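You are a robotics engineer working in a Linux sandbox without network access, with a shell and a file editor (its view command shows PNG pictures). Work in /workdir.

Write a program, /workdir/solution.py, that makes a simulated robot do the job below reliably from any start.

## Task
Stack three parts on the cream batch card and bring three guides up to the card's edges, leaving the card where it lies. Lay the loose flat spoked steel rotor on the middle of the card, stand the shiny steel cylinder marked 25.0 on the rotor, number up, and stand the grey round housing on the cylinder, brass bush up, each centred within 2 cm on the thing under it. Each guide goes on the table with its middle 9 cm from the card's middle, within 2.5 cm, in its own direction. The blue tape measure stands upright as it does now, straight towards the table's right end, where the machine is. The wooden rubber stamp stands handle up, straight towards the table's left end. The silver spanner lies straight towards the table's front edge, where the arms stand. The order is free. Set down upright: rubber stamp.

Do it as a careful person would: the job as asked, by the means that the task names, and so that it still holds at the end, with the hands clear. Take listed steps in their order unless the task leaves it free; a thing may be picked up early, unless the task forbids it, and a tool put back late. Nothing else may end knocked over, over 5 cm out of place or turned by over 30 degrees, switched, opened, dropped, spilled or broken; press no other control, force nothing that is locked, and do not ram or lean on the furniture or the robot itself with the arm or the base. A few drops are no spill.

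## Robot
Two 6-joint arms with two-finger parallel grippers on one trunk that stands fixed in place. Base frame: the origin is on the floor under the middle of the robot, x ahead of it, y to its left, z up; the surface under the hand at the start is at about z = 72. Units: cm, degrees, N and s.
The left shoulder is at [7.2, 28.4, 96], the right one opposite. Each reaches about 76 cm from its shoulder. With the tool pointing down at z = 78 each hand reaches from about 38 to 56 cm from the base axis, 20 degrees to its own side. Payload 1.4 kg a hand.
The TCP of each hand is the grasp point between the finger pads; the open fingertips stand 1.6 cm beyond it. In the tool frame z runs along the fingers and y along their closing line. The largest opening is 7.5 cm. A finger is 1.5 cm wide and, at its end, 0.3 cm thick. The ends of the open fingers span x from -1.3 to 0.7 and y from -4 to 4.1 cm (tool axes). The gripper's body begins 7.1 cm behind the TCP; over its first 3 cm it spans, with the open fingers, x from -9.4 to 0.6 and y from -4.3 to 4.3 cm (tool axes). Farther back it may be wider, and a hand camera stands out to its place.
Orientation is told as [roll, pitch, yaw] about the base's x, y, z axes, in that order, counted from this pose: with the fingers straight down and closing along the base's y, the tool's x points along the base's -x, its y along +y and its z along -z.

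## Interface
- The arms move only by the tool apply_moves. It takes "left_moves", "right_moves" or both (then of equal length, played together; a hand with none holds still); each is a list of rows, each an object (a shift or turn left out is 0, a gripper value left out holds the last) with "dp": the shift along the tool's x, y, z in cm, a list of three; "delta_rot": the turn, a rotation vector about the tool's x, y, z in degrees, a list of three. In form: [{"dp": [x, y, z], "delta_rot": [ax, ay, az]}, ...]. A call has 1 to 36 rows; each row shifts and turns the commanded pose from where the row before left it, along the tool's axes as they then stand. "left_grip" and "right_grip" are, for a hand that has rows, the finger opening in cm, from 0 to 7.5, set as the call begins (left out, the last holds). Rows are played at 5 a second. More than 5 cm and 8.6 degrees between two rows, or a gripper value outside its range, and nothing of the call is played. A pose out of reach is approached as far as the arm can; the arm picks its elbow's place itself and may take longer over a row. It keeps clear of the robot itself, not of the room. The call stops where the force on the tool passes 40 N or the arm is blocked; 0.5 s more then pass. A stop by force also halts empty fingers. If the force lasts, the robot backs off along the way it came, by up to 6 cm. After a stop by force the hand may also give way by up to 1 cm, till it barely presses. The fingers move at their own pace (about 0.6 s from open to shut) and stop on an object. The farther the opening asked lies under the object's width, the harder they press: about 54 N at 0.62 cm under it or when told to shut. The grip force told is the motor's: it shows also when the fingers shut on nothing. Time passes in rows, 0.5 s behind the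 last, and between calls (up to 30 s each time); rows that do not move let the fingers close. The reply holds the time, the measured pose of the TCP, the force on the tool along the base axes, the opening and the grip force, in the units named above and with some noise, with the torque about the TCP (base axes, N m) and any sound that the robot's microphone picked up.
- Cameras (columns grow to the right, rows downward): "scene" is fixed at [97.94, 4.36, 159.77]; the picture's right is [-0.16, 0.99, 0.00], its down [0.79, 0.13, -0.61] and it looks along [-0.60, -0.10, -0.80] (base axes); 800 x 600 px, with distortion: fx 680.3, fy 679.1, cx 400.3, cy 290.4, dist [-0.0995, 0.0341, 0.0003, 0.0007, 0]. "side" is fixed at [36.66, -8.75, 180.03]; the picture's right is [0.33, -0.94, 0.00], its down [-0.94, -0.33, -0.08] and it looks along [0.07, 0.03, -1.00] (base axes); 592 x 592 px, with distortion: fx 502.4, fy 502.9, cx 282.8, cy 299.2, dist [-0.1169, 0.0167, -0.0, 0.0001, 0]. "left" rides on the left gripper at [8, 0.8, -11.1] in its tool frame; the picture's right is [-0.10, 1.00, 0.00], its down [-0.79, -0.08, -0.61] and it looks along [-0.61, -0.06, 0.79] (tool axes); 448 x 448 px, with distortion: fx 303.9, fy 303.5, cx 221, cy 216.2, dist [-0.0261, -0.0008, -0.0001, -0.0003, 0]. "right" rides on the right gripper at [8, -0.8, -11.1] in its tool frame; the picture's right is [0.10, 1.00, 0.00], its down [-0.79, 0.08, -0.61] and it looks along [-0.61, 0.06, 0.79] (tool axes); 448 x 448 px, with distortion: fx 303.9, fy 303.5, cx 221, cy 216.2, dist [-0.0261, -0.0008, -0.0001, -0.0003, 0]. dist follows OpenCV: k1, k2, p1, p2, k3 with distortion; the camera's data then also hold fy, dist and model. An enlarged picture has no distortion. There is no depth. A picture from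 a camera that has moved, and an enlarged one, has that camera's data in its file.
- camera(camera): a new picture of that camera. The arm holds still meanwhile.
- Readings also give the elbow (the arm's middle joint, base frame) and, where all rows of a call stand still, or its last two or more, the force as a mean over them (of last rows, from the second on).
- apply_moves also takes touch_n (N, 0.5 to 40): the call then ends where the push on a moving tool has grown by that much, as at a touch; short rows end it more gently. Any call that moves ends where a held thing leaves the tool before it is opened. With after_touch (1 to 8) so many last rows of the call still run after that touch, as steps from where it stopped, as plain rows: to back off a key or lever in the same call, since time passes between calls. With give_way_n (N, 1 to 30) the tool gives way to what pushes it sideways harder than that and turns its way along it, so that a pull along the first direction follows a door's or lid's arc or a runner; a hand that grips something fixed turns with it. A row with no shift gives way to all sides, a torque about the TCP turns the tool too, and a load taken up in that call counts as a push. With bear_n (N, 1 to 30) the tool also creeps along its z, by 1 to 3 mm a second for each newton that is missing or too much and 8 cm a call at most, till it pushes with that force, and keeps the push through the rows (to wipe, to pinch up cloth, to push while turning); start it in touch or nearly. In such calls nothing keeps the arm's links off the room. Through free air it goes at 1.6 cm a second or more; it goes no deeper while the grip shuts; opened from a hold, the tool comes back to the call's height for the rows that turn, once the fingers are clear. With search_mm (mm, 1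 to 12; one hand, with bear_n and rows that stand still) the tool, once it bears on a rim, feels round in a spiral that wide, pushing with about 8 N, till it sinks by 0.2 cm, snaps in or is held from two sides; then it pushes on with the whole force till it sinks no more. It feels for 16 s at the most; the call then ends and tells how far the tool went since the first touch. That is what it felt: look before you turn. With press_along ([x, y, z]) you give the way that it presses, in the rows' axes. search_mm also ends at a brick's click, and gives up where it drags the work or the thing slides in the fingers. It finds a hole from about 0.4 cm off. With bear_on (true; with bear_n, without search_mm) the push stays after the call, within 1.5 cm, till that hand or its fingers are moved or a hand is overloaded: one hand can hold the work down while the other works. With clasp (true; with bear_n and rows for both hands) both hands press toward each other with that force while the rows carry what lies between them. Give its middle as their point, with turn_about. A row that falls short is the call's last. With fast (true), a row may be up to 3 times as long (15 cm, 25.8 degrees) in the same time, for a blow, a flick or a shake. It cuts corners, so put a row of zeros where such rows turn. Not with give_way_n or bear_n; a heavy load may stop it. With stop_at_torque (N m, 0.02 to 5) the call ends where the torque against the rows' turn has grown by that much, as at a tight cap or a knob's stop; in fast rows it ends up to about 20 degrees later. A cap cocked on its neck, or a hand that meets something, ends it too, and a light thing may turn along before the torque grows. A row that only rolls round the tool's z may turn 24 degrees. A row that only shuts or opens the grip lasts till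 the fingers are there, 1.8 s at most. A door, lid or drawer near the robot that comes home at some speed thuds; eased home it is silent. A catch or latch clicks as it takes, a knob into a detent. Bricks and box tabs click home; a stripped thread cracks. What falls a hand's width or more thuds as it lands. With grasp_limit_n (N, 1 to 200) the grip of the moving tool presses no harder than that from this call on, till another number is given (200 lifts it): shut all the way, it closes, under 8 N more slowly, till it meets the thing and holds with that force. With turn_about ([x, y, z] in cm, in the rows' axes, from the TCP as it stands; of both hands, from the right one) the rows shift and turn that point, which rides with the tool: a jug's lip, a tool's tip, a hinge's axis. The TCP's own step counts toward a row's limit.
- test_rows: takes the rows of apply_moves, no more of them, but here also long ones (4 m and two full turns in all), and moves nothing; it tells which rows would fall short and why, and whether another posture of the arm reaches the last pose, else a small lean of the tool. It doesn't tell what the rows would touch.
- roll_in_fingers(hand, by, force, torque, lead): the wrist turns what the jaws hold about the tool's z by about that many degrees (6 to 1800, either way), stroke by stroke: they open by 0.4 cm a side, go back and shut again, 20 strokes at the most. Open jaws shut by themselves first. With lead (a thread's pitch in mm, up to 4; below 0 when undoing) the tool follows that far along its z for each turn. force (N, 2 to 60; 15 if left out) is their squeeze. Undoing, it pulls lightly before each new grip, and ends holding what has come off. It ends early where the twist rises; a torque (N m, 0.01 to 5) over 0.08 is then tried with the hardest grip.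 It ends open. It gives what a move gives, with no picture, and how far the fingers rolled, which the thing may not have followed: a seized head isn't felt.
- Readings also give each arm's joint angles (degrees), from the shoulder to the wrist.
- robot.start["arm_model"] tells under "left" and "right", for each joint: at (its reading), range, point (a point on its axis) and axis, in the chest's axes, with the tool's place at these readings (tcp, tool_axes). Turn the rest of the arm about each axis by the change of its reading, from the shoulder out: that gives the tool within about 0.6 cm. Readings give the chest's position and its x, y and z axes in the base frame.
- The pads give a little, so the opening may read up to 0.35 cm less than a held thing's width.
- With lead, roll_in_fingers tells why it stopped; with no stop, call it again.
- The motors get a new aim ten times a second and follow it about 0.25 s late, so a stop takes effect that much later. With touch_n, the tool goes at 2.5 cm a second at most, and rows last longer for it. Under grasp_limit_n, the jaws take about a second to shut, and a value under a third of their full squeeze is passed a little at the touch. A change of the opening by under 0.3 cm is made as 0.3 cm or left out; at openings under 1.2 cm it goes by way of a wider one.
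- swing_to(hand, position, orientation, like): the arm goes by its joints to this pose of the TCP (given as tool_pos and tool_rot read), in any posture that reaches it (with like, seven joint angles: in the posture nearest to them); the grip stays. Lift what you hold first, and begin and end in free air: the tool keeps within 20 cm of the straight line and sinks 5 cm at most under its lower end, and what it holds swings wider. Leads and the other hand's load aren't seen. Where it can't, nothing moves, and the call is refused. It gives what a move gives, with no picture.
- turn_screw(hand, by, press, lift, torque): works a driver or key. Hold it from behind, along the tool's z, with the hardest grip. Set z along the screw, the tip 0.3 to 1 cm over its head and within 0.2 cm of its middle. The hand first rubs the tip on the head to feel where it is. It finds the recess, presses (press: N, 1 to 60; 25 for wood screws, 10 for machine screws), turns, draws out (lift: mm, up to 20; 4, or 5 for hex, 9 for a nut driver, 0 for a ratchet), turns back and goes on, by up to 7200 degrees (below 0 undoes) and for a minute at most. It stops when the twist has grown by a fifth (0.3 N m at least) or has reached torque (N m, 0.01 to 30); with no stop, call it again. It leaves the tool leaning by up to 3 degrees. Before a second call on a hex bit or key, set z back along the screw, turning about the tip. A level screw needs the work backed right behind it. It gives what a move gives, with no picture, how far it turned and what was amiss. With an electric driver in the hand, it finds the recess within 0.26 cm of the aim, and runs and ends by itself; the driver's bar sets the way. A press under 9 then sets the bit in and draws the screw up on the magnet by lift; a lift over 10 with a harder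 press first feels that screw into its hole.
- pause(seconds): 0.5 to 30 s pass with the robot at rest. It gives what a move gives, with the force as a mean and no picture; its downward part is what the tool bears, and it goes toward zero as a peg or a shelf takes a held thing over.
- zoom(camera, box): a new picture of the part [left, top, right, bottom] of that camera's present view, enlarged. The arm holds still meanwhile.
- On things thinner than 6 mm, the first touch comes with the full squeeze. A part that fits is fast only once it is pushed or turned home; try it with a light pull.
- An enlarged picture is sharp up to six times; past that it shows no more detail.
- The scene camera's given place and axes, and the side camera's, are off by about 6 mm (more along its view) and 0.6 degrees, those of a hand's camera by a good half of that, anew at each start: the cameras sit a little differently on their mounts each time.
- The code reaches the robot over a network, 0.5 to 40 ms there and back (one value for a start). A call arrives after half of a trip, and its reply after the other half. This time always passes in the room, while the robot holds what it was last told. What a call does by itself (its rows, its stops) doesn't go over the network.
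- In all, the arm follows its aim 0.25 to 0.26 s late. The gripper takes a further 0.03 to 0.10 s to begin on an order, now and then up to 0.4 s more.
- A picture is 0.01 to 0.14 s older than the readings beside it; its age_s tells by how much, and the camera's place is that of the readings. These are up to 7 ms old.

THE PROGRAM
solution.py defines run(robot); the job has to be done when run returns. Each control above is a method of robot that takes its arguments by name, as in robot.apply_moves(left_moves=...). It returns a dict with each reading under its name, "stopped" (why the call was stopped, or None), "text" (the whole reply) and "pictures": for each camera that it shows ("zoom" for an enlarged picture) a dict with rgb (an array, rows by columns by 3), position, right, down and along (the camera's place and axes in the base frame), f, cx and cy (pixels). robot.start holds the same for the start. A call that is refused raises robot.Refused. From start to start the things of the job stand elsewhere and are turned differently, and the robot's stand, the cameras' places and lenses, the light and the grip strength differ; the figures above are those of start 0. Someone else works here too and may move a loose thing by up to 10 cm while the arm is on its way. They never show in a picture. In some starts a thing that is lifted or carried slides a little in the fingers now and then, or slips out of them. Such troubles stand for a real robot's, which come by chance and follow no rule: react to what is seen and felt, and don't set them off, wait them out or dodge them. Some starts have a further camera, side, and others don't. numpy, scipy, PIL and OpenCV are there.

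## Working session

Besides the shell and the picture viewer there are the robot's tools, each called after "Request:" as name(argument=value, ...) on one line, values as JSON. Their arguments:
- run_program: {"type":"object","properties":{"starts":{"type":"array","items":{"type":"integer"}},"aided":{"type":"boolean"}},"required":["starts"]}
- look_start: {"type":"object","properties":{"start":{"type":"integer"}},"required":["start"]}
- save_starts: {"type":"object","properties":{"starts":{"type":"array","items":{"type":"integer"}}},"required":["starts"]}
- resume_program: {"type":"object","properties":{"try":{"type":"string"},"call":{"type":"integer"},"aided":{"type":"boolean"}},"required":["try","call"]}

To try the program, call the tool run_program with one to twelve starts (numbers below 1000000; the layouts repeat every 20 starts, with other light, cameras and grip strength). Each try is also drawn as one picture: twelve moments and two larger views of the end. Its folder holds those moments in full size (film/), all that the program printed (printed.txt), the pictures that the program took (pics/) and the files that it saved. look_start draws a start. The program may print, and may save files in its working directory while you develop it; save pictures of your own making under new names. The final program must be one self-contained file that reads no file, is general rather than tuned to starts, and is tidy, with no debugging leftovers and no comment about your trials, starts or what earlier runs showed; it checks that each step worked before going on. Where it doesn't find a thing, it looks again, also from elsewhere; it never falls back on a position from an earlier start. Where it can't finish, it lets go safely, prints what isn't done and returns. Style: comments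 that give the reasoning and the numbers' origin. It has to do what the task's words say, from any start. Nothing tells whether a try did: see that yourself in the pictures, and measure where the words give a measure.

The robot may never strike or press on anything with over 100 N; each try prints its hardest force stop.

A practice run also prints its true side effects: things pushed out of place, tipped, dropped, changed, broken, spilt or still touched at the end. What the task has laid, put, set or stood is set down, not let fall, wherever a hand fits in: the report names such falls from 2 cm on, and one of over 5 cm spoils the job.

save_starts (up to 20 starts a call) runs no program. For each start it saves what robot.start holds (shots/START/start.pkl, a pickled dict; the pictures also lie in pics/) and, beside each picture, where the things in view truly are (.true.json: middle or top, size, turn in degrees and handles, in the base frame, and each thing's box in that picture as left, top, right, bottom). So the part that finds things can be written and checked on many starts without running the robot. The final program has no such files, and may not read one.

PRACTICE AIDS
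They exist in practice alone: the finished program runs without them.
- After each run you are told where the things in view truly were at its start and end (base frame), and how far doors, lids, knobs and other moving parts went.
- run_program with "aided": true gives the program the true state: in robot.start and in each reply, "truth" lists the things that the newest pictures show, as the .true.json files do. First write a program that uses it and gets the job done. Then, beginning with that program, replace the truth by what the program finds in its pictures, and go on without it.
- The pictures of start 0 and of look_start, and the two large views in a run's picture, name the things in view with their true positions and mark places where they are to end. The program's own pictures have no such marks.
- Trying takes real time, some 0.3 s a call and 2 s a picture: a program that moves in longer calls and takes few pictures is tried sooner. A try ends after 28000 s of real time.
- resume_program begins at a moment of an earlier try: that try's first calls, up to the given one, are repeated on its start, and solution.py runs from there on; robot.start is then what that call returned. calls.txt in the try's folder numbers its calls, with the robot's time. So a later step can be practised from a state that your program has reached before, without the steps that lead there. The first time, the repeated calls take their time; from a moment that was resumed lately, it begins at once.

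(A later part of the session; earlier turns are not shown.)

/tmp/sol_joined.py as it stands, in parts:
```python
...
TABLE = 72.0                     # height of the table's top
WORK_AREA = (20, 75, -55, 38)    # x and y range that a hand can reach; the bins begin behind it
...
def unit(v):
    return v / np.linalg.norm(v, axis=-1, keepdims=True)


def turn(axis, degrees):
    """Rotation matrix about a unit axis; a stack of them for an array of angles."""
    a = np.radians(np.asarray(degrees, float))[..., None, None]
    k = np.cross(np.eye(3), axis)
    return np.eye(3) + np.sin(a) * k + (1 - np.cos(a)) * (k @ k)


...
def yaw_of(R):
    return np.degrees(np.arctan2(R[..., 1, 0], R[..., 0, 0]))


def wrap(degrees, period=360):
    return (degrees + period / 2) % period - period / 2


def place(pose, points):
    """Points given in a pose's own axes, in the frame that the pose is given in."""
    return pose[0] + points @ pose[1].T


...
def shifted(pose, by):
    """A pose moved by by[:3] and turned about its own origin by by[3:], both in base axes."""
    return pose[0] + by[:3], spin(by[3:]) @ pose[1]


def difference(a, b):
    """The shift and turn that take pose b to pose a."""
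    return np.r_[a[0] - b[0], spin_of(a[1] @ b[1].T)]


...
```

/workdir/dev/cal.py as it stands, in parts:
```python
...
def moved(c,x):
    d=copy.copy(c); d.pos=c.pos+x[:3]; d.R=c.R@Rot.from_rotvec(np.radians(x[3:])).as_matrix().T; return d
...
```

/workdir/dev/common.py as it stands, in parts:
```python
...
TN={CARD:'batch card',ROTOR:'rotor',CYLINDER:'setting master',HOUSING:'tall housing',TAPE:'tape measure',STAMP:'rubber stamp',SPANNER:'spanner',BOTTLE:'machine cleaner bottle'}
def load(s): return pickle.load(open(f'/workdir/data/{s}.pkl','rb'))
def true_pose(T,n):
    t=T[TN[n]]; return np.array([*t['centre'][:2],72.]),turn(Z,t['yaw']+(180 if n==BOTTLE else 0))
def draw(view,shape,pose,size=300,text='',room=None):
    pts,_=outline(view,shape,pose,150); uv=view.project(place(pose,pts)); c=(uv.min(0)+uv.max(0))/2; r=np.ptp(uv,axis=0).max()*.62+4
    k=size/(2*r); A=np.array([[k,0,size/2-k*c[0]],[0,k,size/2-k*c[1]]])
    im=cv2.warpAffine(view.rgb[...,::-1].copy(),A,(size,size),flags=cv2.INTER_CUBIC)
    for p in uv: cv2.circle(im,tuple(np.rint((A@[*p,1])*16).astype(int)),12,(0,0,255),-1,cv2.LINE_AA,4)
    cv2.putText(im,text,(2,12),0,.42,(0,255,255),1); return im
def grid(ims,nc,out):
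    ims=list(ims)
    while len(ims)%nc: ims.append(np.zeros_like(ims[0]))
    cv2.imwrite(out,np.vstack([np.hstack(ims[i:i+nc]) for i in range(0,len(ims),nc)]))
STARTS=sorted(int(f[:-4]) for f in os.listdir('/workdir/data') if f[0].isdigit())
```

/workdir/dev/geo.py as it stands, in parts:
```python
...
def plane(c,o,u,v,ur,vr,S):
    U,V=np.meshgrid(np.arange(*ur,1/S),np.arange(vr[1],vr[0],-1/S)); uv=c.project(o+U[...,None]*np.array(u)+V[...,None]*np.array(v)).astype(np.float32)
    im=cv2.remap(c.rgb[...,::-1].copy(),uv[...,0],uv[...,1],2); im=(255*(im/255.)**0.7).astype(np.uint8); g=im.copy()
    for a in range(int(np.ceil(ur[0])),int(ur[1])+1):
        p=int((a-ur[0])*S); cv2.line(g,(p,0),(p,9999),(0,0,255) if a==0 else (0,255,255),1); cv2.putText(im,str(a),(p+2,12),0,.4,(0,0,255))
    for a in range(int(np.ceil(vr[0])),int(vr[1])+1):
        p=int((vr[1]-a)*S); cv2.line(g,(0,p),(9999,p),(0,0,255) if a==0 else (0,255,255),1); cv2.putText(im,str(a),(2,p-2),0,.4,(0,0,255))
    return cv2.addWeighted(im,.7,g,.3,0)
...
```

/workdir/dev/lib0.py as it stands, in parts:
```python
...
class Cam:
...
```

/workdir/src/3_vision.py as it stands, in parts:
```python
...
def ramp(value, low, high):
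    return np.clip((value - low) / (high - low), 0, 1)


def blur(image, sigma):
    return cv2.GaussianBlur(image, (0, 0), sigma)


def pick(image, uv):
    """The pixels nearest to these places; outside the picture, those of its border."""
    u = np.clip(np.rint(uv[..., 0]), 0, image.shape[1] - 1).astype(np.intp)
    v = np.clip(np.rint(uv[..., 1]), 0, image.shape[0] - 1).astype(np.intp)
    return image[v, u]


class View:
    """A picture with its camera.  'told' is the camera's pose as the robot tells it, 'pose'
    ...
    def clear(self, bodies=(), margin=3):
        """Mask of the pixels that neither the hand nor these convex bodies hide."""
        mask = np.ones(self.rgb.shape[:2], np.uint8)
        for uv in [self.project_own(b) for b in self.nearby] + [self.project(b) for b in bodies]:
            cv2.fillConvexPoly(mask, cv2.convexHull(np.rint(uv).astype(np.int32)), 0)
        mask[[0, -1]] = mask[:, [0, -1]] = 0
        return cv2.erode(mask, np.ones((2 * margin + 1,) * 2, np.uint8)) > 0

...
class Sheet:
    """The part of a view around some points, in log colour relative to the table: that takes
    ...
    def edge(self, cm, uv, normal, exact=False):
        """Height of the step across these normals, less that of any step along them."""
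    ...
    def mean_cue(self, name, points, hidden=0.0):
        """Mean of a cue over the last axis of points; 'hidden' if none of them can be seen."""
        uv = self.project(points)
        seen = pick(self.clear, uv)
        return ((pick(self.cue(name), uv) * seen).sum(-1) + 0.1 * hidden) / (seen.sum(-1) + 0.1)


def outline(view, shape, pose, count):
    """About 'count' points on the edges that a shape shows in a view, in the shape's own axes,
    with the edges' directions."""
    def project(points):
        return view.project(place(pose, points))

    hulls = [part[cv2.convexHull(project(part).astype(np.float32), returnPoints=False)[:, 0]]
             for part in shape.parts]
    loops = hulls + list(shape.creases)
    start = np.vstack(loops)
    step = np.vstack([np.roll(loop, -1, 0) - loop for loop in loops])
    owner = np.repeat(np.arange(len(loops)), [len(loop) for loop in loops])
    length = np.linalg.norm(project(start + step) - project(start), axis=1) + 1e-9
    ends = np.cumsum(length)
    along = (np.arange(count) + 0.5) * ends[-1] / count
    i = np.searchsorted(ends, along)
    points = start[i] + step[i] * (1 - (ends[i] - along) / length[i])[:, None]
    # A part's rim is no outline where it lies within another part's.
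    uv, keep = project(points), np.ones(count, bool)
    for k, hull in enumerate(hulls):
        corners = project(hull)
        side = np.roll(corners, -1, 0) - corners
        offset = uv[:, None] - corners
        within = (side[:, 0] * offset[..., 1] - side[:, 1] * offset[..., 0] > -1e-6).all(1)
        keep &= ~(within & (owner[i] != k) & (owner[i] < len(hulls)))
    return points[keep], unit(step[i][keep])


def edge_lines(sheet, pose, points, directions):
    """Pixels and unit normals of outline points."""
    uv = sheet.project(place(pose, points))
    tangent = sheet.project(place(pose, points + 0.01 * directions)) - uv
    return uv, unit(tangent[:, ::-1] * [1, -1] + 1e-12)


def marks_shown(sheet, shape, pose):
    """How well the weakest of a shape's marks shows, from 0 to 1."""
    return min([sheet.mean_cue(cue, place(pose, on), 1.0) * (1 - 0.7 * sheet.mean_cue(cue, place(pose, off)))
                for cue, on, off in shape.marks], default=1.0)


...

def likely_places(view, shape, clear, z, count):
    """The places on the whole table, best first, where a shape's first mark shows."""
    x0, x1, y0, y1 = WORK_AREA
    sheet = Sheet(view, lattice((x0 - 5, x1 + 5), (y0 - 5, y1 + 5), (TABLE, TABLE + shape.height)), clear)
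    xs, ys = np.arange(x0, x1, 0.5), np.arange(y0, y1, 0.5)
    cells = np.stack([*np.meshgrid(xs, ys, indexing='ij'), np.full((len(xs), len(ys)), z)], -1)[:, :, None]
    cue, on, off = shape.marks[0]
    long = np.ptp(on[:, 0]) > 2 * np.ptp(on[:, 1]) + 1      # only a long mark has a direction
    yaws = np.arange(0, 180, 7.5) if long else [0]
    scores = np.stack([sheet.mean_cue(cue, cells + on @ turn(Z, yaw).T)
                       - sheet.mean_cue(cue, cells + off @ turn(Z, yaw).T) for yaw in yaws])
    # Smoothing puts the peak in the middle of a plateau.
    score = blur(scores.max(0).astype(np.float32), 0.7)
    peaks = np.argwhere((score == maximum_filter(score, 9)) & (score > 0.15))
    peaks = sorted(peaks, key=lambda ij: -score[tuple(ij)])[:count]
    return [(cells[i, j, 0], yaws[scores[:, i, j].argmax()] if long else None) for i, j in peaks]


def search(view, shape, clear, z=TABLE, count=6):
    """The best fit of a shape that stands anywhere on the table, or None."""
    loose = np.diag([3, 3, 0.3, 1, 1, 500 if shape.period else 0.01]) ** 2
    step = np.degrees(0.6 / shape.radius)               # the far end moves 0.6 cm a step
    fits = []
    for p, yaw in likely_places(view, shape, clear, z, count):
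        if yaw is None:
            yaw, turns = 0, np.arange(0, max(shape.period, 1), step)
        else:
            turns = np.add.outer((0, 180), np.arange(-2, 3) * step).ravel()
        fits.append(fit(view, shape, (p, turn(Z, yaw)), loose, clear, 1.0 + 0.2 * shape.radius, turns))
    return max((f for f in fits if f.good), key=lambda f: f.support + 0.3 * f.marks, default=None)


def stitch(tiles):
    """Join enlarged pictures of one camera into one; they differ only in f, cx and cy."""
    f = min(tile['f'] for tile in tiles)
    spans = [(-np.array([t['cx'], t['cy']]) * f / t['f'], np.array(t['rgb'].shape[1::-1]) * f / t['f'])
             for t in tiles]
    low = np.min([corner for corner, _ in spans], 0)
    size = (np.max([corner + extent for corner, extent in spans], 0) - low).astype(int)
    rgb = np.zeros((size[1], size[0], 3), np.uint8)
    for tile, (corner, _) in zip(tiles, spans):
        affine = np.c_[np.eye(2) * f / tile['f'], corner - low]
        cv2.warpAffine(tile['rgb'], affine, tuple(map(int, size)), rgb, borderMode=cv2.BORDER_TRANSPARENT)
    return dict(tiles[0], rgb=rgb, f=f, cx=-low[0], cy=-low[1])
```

View /workdir/dev/a.png

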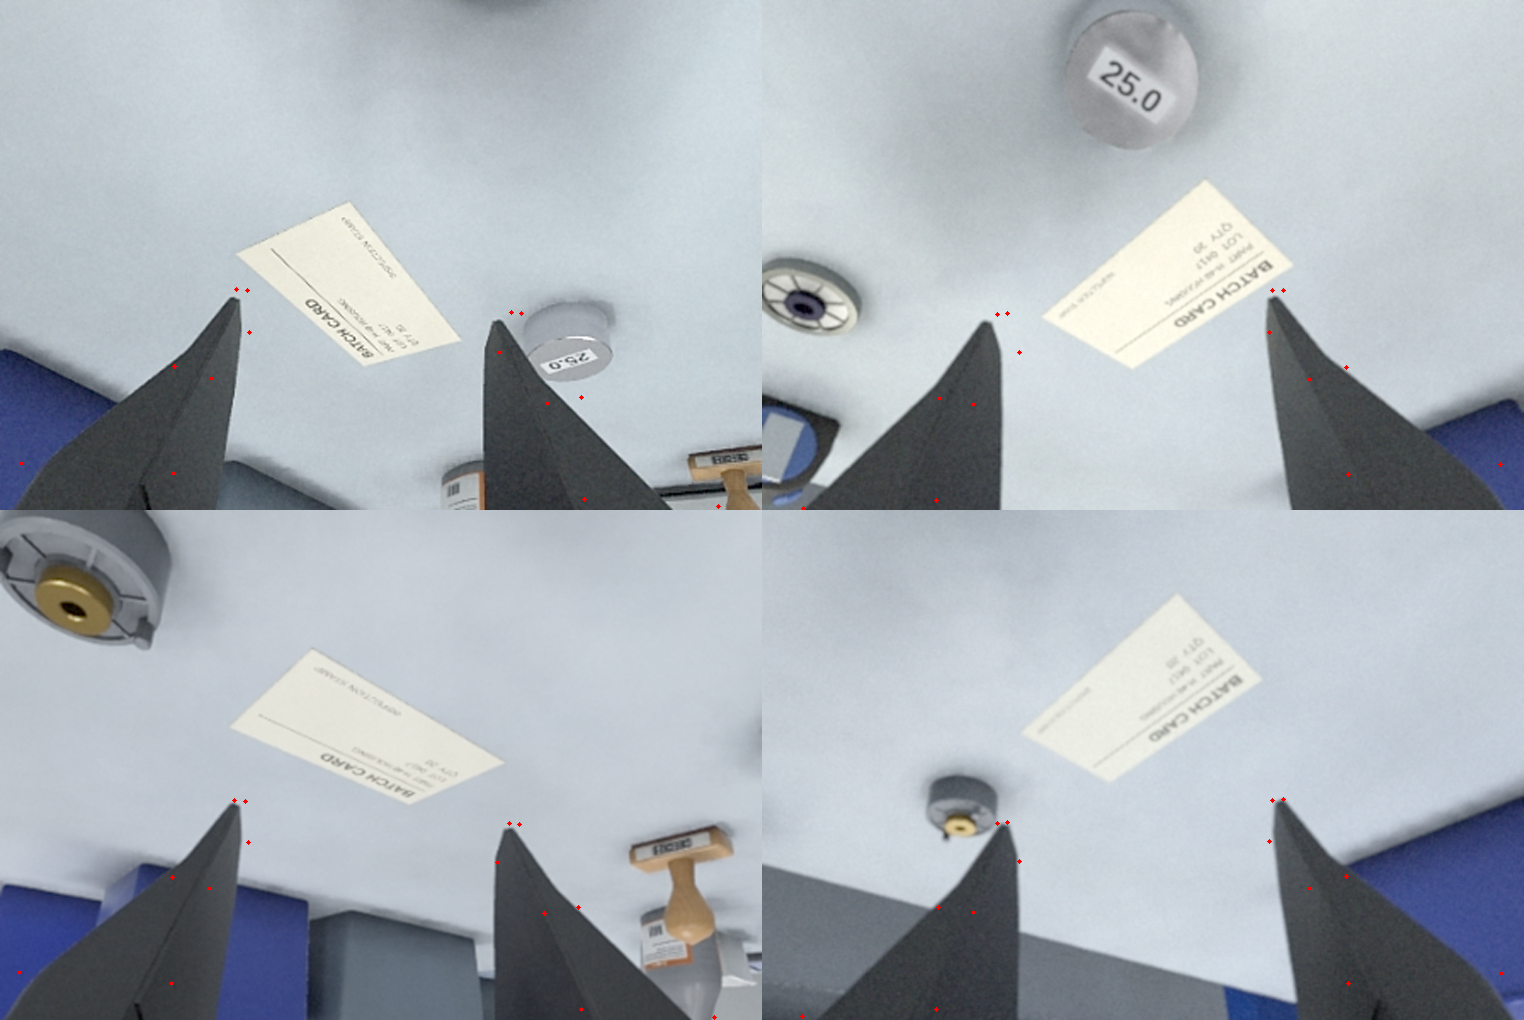

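```bash
cd /workdir; cat > src/2_shapes.py <<'E'

# ---------------------------------------------------------------- shapes
# Sizes were measured in enlarged pictures.  A convex body is given by its corners.  A thing's
# origin is the middle of its foot, and its x axis runs along its length.

def ring(radius, z, x=0.0, count=32):
    a = np.linspace(0, 2 * np.pi, count, endpoint=False)
    return np.c_[x + radius * np.cos(a), radius * np.sin(a), np.full(count, float(z))]


def lathe(*levels, x=0.0, count=32):
    """Corners of a round body, from (radius, z) pairs."""
    return np.vstack([ring(radius, z, x, count) for radius, z in levels])


def lattice(xs, ys, zs):
    """All points with these coordinates; with two of each, the corners of a box."""
    return np.array(list(itertools.product(xs, ys, zs)), float)


def slab(profile, half_width):
    """Corners of a body with this (x, z) profile."""
    return np.array([(x, y, z) for x, z in profile for y in (-half_width, half_width)])


def tape_profile(inset):
    arc = [((3.53 - inset) * np.cos(a), 3.26 + (3.53 - inset) * np.sin(a))
           for a in np.radians(range(10, 181, 17))]
    return arc + [(inset - 3.6, 0.5), (inset - 3.2, inset), (3.53 - inset, inset), (3.6 - inset, 1.2)]


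class Shape:
    """parts:   convex bodies; together they give the outline and the room taken.
    inlays:  faces and bodies whose rims show as edges within that outline.
    marks:   (cue, points, points around): the cue shows on the former and not on the latter.
             The first mark is also what the search over the whole table goes by.
    period:  the turn after which the thing looks the same; 0 for a round one.
    support: the share of its edges that a picture must show for it to count as seen."""

    def __init__(self, parts, inlays=(), marks=(), period=0, support=0.6):
        self.parts, self.inlays, self.marks = parts, inlays, marks
        self.period, self.support = period, support
        self.corners = np.vstack(parts)
        self.box = lattice(*zip(self.corners.min(0), self.corners.max(0)))
        self.middle = self.box.mean(0)
        self.height = self.corners[:, 2].max()
        self.radius = np.hypot(self.corners[:, 0], self.corners[:, 1]).max()


ROTOR, CYLINDER, HOUSING = STACK = 'rotor', 'cylinder', 'housing'
TAPE, STAMP, SPANNER = GUIDES = 'tape measure', 'rubber stamp', 'spanner'
CARD, BOTTLE = 'card', 'spray bottle'

KNOB = lathe(*[(1.57 * np.cos(a), 6.18 + 1.57 * np.sin(a)) for a in np.linspace(-0.6, 1.4, 9)], (0.95, 4.15))
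SHAFT = np.linspace(-7.5, 7.5, 11)
OVAL = [1, 0.64, 1]

SHAPES = {
    CARD: Shape(
        [lattice((-6.35, 6.35), (-3.81, 3.81), (0,))],
        marks=[('cream', ring(3.2, 0, count=12), ring(9, 0, count=12))],
        period=180, support=0.7),
    # The bottle is no part of the job, but it is the one tall thing within the arms' reach.
    BOTTLE: Shape(
        [np.vstack([lathe((4.0, 0), (4.1, 7), (3.5, 10)) * OVAL, ring(1.45, 14.2)]),
         lathe((1.6, 14.2), (1.6, 18.5)),
         slab([(-4.0, 17.8), (-2.6, 22.2), (4.4, 22.3), (4.4, 19.3)], 1.15),
         lattice((4.4, 5.8), (-0.75, 0.75), (20.4, 21.9))],
        marks=[('warm', np.array([(0, 0, 16), (0, 0, 17), (5.1, 0, 20.8), (5.1, 0, 21.5)]),
                lattice((-1.5, 1.5), (0,), (9, 11, 21.5)))],
        period=360, support=0.5),
    HOUSING: Shape(
        [lathe((2.38, 0), (2.38, 2.1)), lathe((1.03, 2.1), (1.03, 2.93))],
        [ring(2.38, 2.1), lathe((1.03, 2.3), (1.03, 2.93))],
        [('warm', ring(0.75, 2.75, count=8), ring(2.1, 1.9, count=8))]),
    STAMP: Shape(
        [np.vstack([lattice((-3.05, 3.05), (-1.38, 1.38), (0.05, 1.63)),
                    lattice((-2.8, 2.8), (-1.15, 1.15), (1.86,))]),
         lathe((0.75, 1.86), (0.75, 4.2)), KNOB],
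        marks=[('warm', lattice((0,), (0,), np.linspace(1, 7, 9)), ring(6, 4, count=12))],
        period=180),
    TAPE: Shape(
        [np.vstack([slab(tape_profile(0), 1.31), slab(tape_profile(0.27), 1.58)])],
        marks=[('dark', np.vstack([ring(1, z, count=4) for z in (1.8, 3.3, 4.8)]), ring(7, 3, count=12))],
        period=360),
    ROTOR: Shape(
        [lathe((2.7, 0), (2.7, 0.85)), lathe((1.05, 0.85), (1.05, 1.2))],
        [ring(2.7, 0.85), ring(2.22, 0.85), lathe((1.05, 0.6), (1.05, 1.2))],
        [('dark', ring(0.8, 1.0, count=8), ring(1.7, 0.5, count=12))]),
    CYLINDER: Shape(
        [lathe((2.38, 0), (2.38, 2.5))],
        [ring(2.38, 2.5)],
        [('busy', lathe((0.3, 2.5), (0.8, 2.5), count=6), ring(4.6, 1.2, count=12))]),
    SPANNER: Shape(
        [lathe((1.53, 0.1), (1.53, 0.6), x=7.2), lattice((-6.8, 6.2), (-0.72, 0.72), (0.22, 0.62)),
         lathe((1.1, 0), (1.1, 0.92), x=-7.62)],
        [ring(0.73, 0.92, x=-7.62)],
        [('busy', lattice(SHAFT, (0,), (0.5,)), lattice(SHAFT[2:-2], (-3, 3), (0.3,)))],
        period=360),
}
E
python3 - <<'E'
s=open('/workdir/src/3_vision.py').read()
a=s.index('def outline(view'); b=s.index('def edge_lines')
s=s[:a]+'''def outline(view, shape, pose, count):
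    """About 'count' points on the edges that a shape shows in a view, in the shape's own axes,
    with the edges' directions."""
    def project(points):
        return view.project(place(pose, points))

    rims = [body[cv2.convexHull(project(body).astype(np.float32), returnPoints=False)[:, 0]]
            for body in (*shape.parts, *shape.inlays)]
    start = np.vstack(rims)
    step = np.vstack([np.roll(rim, -1, 0) - rim for rim in rims])
    owner = np.repeat(np.arange(len(rims)), [len(rim) for rim in rims])
    length = np.linalg.norm(project(start + step) - project(start), axis=1) + 1e-9
    ends = np.cumsum(length)
    along = (np.arange(count) + 0.5) * ends[-1] / count
    i = np.searchsorted(ends, along)
    points = start[i] + step[i] * (1 - (ends[i] - along) / length[i])[:, None]
    # A part's rim is no outline where it lies within another part's.
    uv, keep = project(points), np.ones(count, bool)
    for k, rim in enumerate(rims[:len(shape.parts)]):
        corners = project(rim)
        side = np.roll(corners, -1, 0) - corners
        offset = uv[:, None] - corners
        within = (side[:, 0] * offset[..., 1] - side[:, 1] * offset[..., 0] > -1e-6).all(1)
        keep &= ~(within & (owner[i] != k) & (owner[i] < len(shape.parts)))
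    keep[0] = True      # never none, even for a shape that is squeezed into the picture's border
    return points[keep], unit(step[i][keep])


'''+s[b:]
a=s.index('def marks_shown'); b=s.index('def likely_places')
s=s[:a]+'''def mark_shown(sheet, mark, pose, shifts=0):
    """How well a mark shows, from 0 to 1."""
    cue, on, off = mark
    return (sheet.mean_cue(cue, place(pose, on) + shifts, 0.7)
            * (1 - 0.7 * sheet.mean_cue(cue, place(pose, off) + shifts)))


def slide(sheet, shape, trials, reach, axes):
    """Slide each trial pose up to 'reach' along two axes; the three best distinct results."""
    steps = np.arange(-reach, reach + 0.01, 0.2)       # a step is about the filter's width
    shifts = lattice(steps, steps, (0,))[:, None, :2] @ axes
    found = []
    for trial in trials:
        points, directions = outline(sheet.view, shape, trial, 70)
        normal = edge_lines(sheet, trial, points, directions)[1]
        uv = sheet.project(place(trial, points) + shifts)
        height, seen = sheet.edge(0.15, uv, normal), pick(sheet.clear, uv)
        # Edges count alike from a contrast of about 10% on.  The 6 keeps a pose from winning
        # with the few points that are left of it at the border of what can be seen.
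        score = (height / (height + 0.06) * seen).sum(1) / (seen.sum(1) + 6)
        for mark in shape.marks:
            score *= 1 + mark_shown(sheet, mark, trial, shifts)
        peaks = np.flatnonzero(score == maximum_filter(score.reshape(len(steps), -1), 3).ravel())
        found += [(score[i], (trial[0] + shifts[i, 0], trial[1])) for i in peaks[np.argsort(-score[peaks])[:2]]]
    return [pose for _, pose in sorted(found, key=lambda f: -f[0])[:3]]


Fit = namedtuple('Fit', 'pose spread support marks good merit')


def refine(sheet, shape, pose, guess, spread):
    """From 'pose' on, pull a shape's edges onto the picture's, against the pull of the guess."""
    prior = np.linalg.inv(spread)
    for window in (0.4, 0.25, 0.2, 0.15, 0.15):        # cm searched to each side of an edge
        points, directions = outline(sheet.view, shape, pose, 140)
        uv, normal = edge_lines(sheet, pose, points, directions)
        seen = pick(sheet.clear, uv)
        offsets = np.linspace(-1, 1, 25) * max(window * sheet.scale, 2.0)
        probes = uv[:, None] + offsets[:, None] * normal[:, None]
        height = sheet.edge(0.05, probes, normal[:, None], exact=True) * pick(sheet.clear, probes)
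        # Of the peaks across each edge take a strong one that is near.
        peak = (height >= np.roll(height, 1, 1)) & (height >= np.roll(height, -1, 1))
        peak[:, [0, -1]] = False
        i = (peak * height / (height + 0.1) * (1 - 0.5 * (offsets / offsets[-1]) ** 2)).argmax(1)
        height = np.where(seen & peak.any(1), height[np.arange(len(i)), i], 0)
        miss = offsets[i] / sheet.scale
        slope = np.stack([((sheet.project(place(shifted(pose, 0.01 * d), points)) - uv) * normal).sum(1)
                          for d in np.eye(6)], 1) / (0.01 * sheet.scale)
        # The shapes are true to about 0.5 mm, and neighbouring points share that error:
        # all of them together count as 12 independent ones.
        trust = height / (height + 0.05) * 12 / len(points) / 0.05 ** 2
        step, off = np.zeros(6), difference(pose, guess)
        for _ in range(4):
            weight = trust / (1 + ((miss - slope @ step) / (0.4 * window)) ** 2)
            information = slope.T @ (slope * weight[:, None]) + prior
            step = np.linalg.solve(information, slope.T @ (weight * miss) - prior @ off)
        pose = shifted(pose, step)
    close = np.abs(miss - slope @ step) < max(0.1, 1.2 / sheet.scale)
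    support = (close * ramp(height, 0.015, 0.04)).sum() / max(seen.sum(), 1)
    marks = min([mark_shown(sheet, mark, pose) for mark in shape.marks], default=1.0)
    surprise = (off + step) @ prior @ (off + step)     # chi square of 6 degrees of freedom
    good = support > shape.support and seen.mean() > 0.3 and marks > 0.35 and surprise < 30
    return Fit(pose, np.linalg.inv(information), support, marks, good, support + 0.3 * marks - surprise / 300)


def fit(view, shape, guess, spread, clear, frame=np.eye(3)):
    """Fit a shape's edges to a view.  'spread' is the covariance of the guess (shift in cm,
    turn in degrees); the result holds the pose and what is left of that covariance.  The fit
    is tried along the rows of 'frame' and turned about the last, as far as the spread says."""
    shift = np.sqrt(np.diag(frame @ spread[:3, :3] @ frame.T))
    reach = np.clip(3 * shift[:2].max(), 0.6, 6)
    levels = (0, -1.2 * shift[2], 1.2 * shift[2]) if shift[2] > 0.7 else (0,)
    step = np.degrees(0.4 / shape.radius)               # the far end moves 0.4 cm a step
    steps = min(2.5 * np.sqrt(frame[2] @ spread[3:, 3:] @ frame[2]), shape.period / 2 if frame[2, 2] == 1 else 30) // step
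    trials = [(guess[0] + level * frame[2], turn(frame[2], k * step) @ guess[1])
              for level in levels for k in np.arange(-steps, steps + 1)]
    room = np.vstack([place(trial, shape.box) for trial in trials])
    sheet = Sheet(view, np.vstack([room + d for d in (reach + 2) * lattice(*[(-1, 1)] * 3)]), clear)
    fits = [refine(sheet, shape, pose, guess, spread) for pose in slide(sheet, shape, trials, reach, frame[:2])]
    return max(fits, key=lambda f: (f.good, f.merit))


'''+s[b:]
a=s.index('def likely_places'); b=s.index('def stitch')
s=s[:a]+'''def likely_places(view, shape, clear, z, count):
    """The places on the whole table, best first, where a shape's first mark shows; each with
    the mark's direction, if it has one."""
    x0, x1, y0, y1 = WORK_AREA
    sheet = Sheet(view, lattice((x0 - 5, x1 + 5), (y0 - 5, y1 + 5), (z, z + shape.height)), clear)
    xs, ys = np.arange(x0, x1, 0.5), np.arange(y0, y1, 0.5)
    cells = np.stack([*np.meshgrid(xs, ys, indexing='ij'), np.full((len(xs), len(ys)), z)], -1)[:, :, None]
    cue, on, off = shape.marks[0]
    long = np.ptp(on[:, 0]) > 2 * np.ptp(on[:, 1]) + 1
    yaws = np.arange(0, 360, 7.5) if long else [0]
    scores = np.stack([sheet.mean_cue(cue, cells + on @ turn(Z, yaw).T)
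                       - sheet.mean_cue(cue, cells + off @ turn(Z, yaw).T) for yaw in yaws])
    # Smoothing puts the peak in the middle of a plateau.
    score = blur(scores.max(0).astype(np.float32), 0.7)
    peaks = np.argwhere((score == maximum_filter(score, 9)) & (score > 0.15))
    peaks = sorted(peaks, key=lambda ij: -score[tuple(ij)])[:count]
    return [(cells[i, j, 0], yaws[scores[:, i, j].argmax()] if long else None) for i, j in peaks]


def search(view, shape, clear, z=TABLE):
    """The best fit of a shape that stands anywhere on the table, or None."""
    fits = []
    for p, yaw in likely_places(view, shape, clear, z, 6):
        reach = 0.4 + 0.06 * shape.radius
        spread = np.diag([reach, reach, 0.5, 1, 1, 500 if yaw is None else 8]) ** 2
        for angle in (0,) if yaw is None else (yaw, yaw + 180):
            fits.append(fit(view, shape, (p, turn(Z, angle)), spread, clear))
    return max((f for f in fits if f.good), key=lambda f: f.merit, default=None)


'''+s[b:]
open('/workdir/src/3_vision.py','w').write(s)
E
cd dev; python3 - <<'E'
s=open('common.py').read()
s=s.replace("    t=T[TN[n]]; return np.array([*t['centre'][:2],72.]),turn(Z,t['yaw']+(180 if n==BOTTLE else 0))",
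"    t=T[TN[n]]; R=turn(Z,t['yaw']+(180 if n==BOTTLE else 0)); return np.array([*t['centre'][:2],72.])-(.8*R[:,0] if n==BOTTLE else 0),R")
open('common.py','w').write(s)
E
cat > t_search.py <<'E'
from common import *
import sys
kind=sys.argv[1]; ims=[]; tt={n:0 for n in SHAPES}; st={n:[] for n in SHAPES}
for s in STARTS:
    D=load(s); v=View(kind.split('_')[0],stitch(D[kind]) if 'tiles' in kind else D[kind]); clear=v.clear()
    for n in SHAPES:
        t0=time.time(); f=search(v,SHAPES[n],clear); tt[n]+=time.time()-t0
        if TN[n] not in D['T']: print(s,n,'no truth',f and f.pose[0].round(1)); continue
        tp=true_pose(D['T'],n)
        if f is None or np.linalg.norm(f.pose[0]-tp[0])>3.5 or (SHAPES[n].period and abs(wrap(yaw_of(f.pose[1])-yaw_of(tp[1]),SHAPES[n].period))>10):
            g=fit(v,SHAPES[n],tp,np.diag([.8,.8,.5,1,1,2])**2,clear)
            print(s,n,'MISS' if f is None else 'WRONG %s %.0f sup %.2f mk %.2f'%((f.pose[0]-tp[0]).round(1),yaw_of(f.pose[1]),f.support,f.marks),'| true sup %.2f mk %.2f'%(g.support,g.marks))
            ims.append(draw(v,SHAPES[n],g.pose,220,'%d true'%s))
            if f: ims.append(draw(v,SHAPES[n],f.pose,220,'%d found'%s))
        else: st[n].append((f.support,f.marks))
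        if f is not None and n in (CARD,BOTTLE): pass
for n in SHAPES: print(n,'t %.2f'%(tt[n]/len(STARTS)),'min',np.min(st[n],0).round(2),'med',np.median(st[n],0).round(2))
if ims: grid(ims[:42],7,kind+'.png')
E
python3 t_search.py scene_tiles
```

```text
20 spray bottle MISS | true sup 0.60 mk 0.99
20 rotor MISS | true sup 0.90 mk 0.55
21 cylinder WRONG [ 11.  -38.9  -0.3] -17 sup 0.77 mk 1.00 | true sup 0.84 mk 0.84
22 spray bottle no truth [65.9 28.6 71.9]
22 cylinder WRONG [ 19.2 -40.6  -0.3] -7 sup 0.74 mk 1.00 | true sup 0.85 mk 0.73
23 spray bottle no truth [65.6 28.1 72.1]
23 cylinder WRONG [ 9.6 -7.2 -0.2] -11 sup 0.70 mk 1.00 | true sup 0.90 mk 0.81
24 spray bottle MISS | true sup 0.50 mk 0.99
24 cylinder WRONG [ 14.2 -30.5  -0.2] -5 sup 0.82 mk 0.95 | true sup 0.91 mk 0.64
24 spanner WRONG [ 1.4  1.6 -0.1] 92 sup 0.83 mk 0.95 | true sup 0.79 mk 0.95
25 card MISS | true sup 0.98 mk 0.23
25 cylinder WRONG [ 14.6 -28.8  -0.1] -4 sup 0.99 mk 1.00 | true sup 0.86 mk 0.99
25 spanner WRONG [ 0.7 -1.5 -0. ] 90 sup 0.73 mk 0.96 | true sup 0.71 mk 0.95
26 spray bottle MISS | true sup 0.69 mk 0.88
26 tape measure MISS | true sup 0.87 mk 0.36
26 cylinder WRONG [ 16.  -41.8   0.2] -10 sup 0.79 mk 0.85 | true sup 0.62 mk 0.86
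26 spanner MISS | true sup 0.81 mk 0.65
27 spray bottle MISS | true sup 0.59 mk 0.99
27 rotor MISS | true sup 0.46 mk 0.57
27 cylinder WRONG [ 20.9 -46.9  -0.3] -10 sup 0.79 mk 0.91 | true sup 0.81 mk 0.82
28 tape measure WRONG [2.3 3.8 1.1] -177 sup 0.67 mk 0.57 | true sup 0.88 mk 0.59
28 rotor MISS | true sup 0.74 mk 0.73
28 cylinder WRONG [  3.2 -20.7  -0.5] -8 sup 0.67 mk 0.89 | true sup 0.80 mk 0.35
28 spanner MISS | true sup 0.77 mk 0.75
29 rotor MISS | true sup 0.94 mk 0.83
29 cylinder WRONG [ 15.5 -24.7  -0.1] 5 sup 0.69 mk 0.97 | true sup 0.91 mk 0.90
30 spray bottle MISS | true sup 0.53 mk 0.99
30 cylinder WRONG [  7.  -29.5  -0.1] -5 sup 0.72 mk 1.00 | true sup 0.82 mk 0.87
31 tape measure MISS | true sup 0.80 mk 0.66
32 tape measure WRONG [1.  1.5 1. ] 179 sup 0.91 mk 0.59 | true sup 1.00 mk 0.63
32 spanner MISS | true sup 0.73 mk 0.77
33 spray bottle MISS | true sup 0.54 mk 0.99
33 tape measure MISS | true sup 0.78 mk 0.71
33 cylinder WRONG [  9.  -34.8  -0.2] -4 sup 0.79 mk 1.00 | true sup 0.86 mk 0.81
35 cylinder WRONG [ 12.9 -36.2  -0.1] -3 sup 0.71 mk 1.00 | true sup 0.88 mk 0.88
35 spanner MISS | true sup 0.77 mk 0.68
38 spray bottle MISS | true sup 0.62 mk 0.75
38 housing MISS | true sup 0.95 mk 0.14
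38 rotor MISS | true sup 0.90 mk 0.79
38 cylinder WRONG [  9.  -33.2  -0.1] -6 sup 0.78 mk 0.94 | true sup 0.90 mk 0.83
card t 2.11 min [0.98 0.91] med [0.99 1.  ]
spray bottle t 2.45 min [0.55 0.45] med [0.61 0.99]
housing t 0.28 min [0.79 0.54] med [0.87 1.  ]
rubber stamp t 0.76 min [0.67 0.89] med [0.89 1.  ]
tape measure t 1.72 min [0.69 0.59] med [0.94 0.91]
rotor t 0.31 min [0.66 0.81] med [0.85 0.92]
cylinder t 0.39 min [0.79 0.91] med [0.88 0.94]
spanner t 4.34 min [0.67 0.79] med [0.79 0.97]
```

View /workdir/dev/scene_tiles.png

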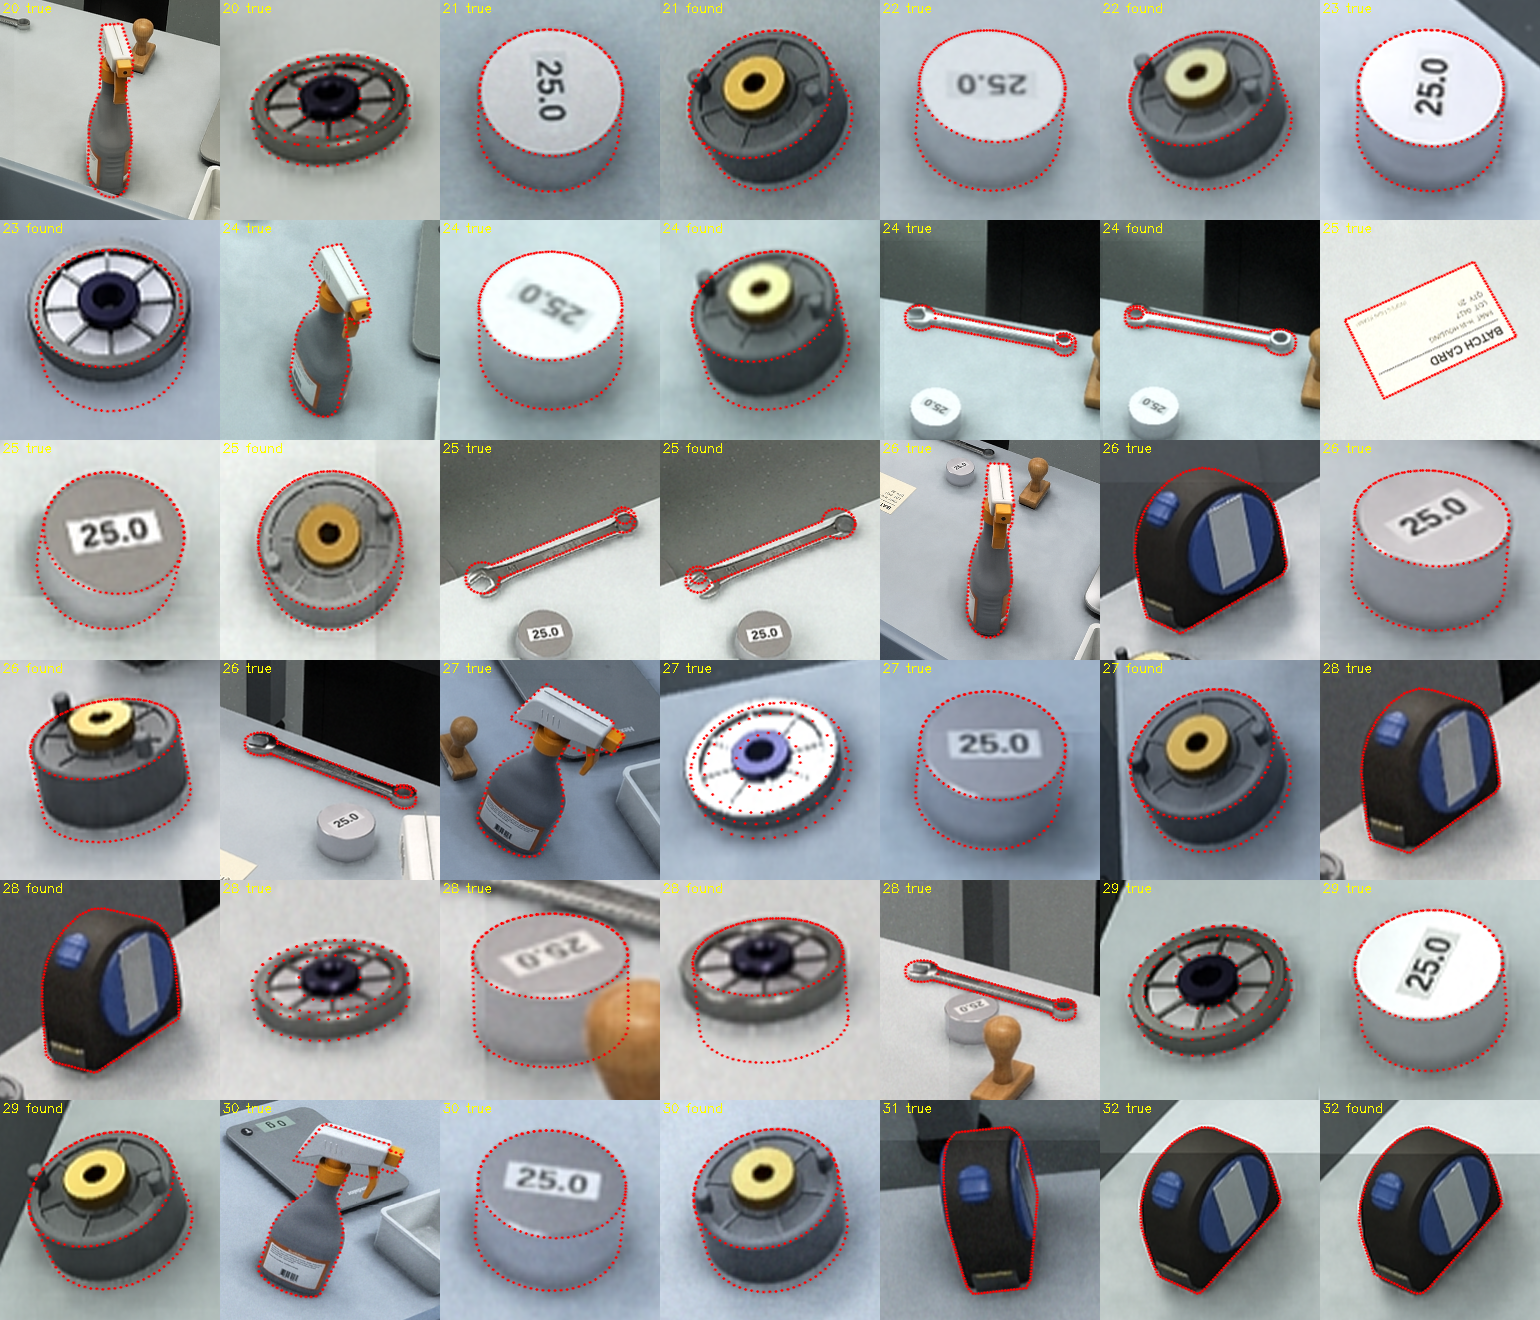

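```bash
cd /workdir/dev; cat > t.py <<'E'
from common import *
ims=[]
for s,n in ((20,BOTTLE),(24,BOTTLE),(20,ROTOR),(28,ROTOR),(29,ROTOR),(38,ROTOR),(26,TAPE),(31,TAPE),(33,TAPE),(26,SPANNER),(28,SPANNER),(32,SPANNER),(35,SPANNER)):
    D=load(s); v=View('scene',stitch(D['scene_tiles'])); clear=v.clear()
    g=fit(v,SHAPES[n],true_pose(D['T'],n),np.diag([.8,.8,.1,1,1,2])**2,clear)
    L=likely_places(v,SHAPES[n],clear,72.,40); d=[np.linalg.norm(p-g.pose[0]) for p,y in L]; i=int(np.argmin(d))
    print(s,n,'rank',i,'of',len(L),(L[i][0]-g.pose[0]).round(1),L[i][1])
E
python3 t.py
```

```text
20 spray bottle rank 0 of 40 [0.6 0.7 0. ] 0.0
24 spray bottle rank 0 of 40 [-0.  -0.8  0. ] 30.0
20 rotor rank 6 of 40 [2.1 1.9 0. ] None
28 rotor rank 8 of 40 [0.  0.2 0.1] None
29 rotor rank 7 of 40 [-0.1  0.1  0. ] None
38 rotor rank 8 of 40 [ 0.2  0.2 -0. ] None
26 tape measure rank 8 of 33 [3.5 3.2 0. ] None
31 tape measure rank 1 of 40 [ 4.9  0.4 -0. ] None
33 tape measure rank 11 of 40 [-4.5  0.4 -0. ] None
26 spanner rank 12 of 40 [ 0.9 -0.5 -0. ] 90.0
28 spanner rank 13 of 40 [ 0.8 -0.1  0. ] 270.0
32 spanner rank 6 of 40 [-0.2  0.4  0. ] 82.5
35 spanner rank 7 of 40 [-0.8 -0.2  0. ] 270.0
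```

```bash
cd /workdir; cat > dev/t.py <<'E'
import sys; sys.path.insert(0,'dev')
from geo import *
X=pickle.load(open('dev/scenecal.pkl','rb')); ims=[]
for s in (23,36,32):
    D=load(s); c=moved(Cam(D['zooms']['spanner']),X.get(s,np.zeros(6))); o=np.array(D['T']['spanner']['centre']); o[2]=72.55
    ims.append(plane(c,o,[0,-1,0],[1,0,0],(-9.5,9.5),(-2.2,2.2),70))
cv2.imwrite('dev/a.png',np.vstack(ims))
E
python3 dev/t.py && echo ok; grep -n "tiles" -A6 dev/p_data.py | head -30
```

```text
ok
13:        H,W=D[c]['rgb'].shape[:2]; D[c+'_tiles']=[]
14-        for i in (0,1):
15-            for j in (0,1):
16-                b=[int(.47*W*i),int(.47*H*j),int(W*(.53+.47*i)),int(H*(.53+.47*j))]
17:                D[c+'_tiles'].append(robot.zoom(camera=c,box=b)['pictures']['zoom'])
18-    D['zooms']={}
19-    for n,rad in (('rotor',7),('batch card',10),('setting master',7),('tall housing',7),('tape measure',8),('rubber stamp',8),('spanner',12),('machine cleaner bottle',16)):
20-        if n in T:
21-            try: D['zooms'][n]=zoom_at(robot,'scene',np.array(T[n]['centre']),rad)
22-            except robot.Refused as e: print(n,e)
23-    pickle.dump(D,open('data.pkl','wb'))
```

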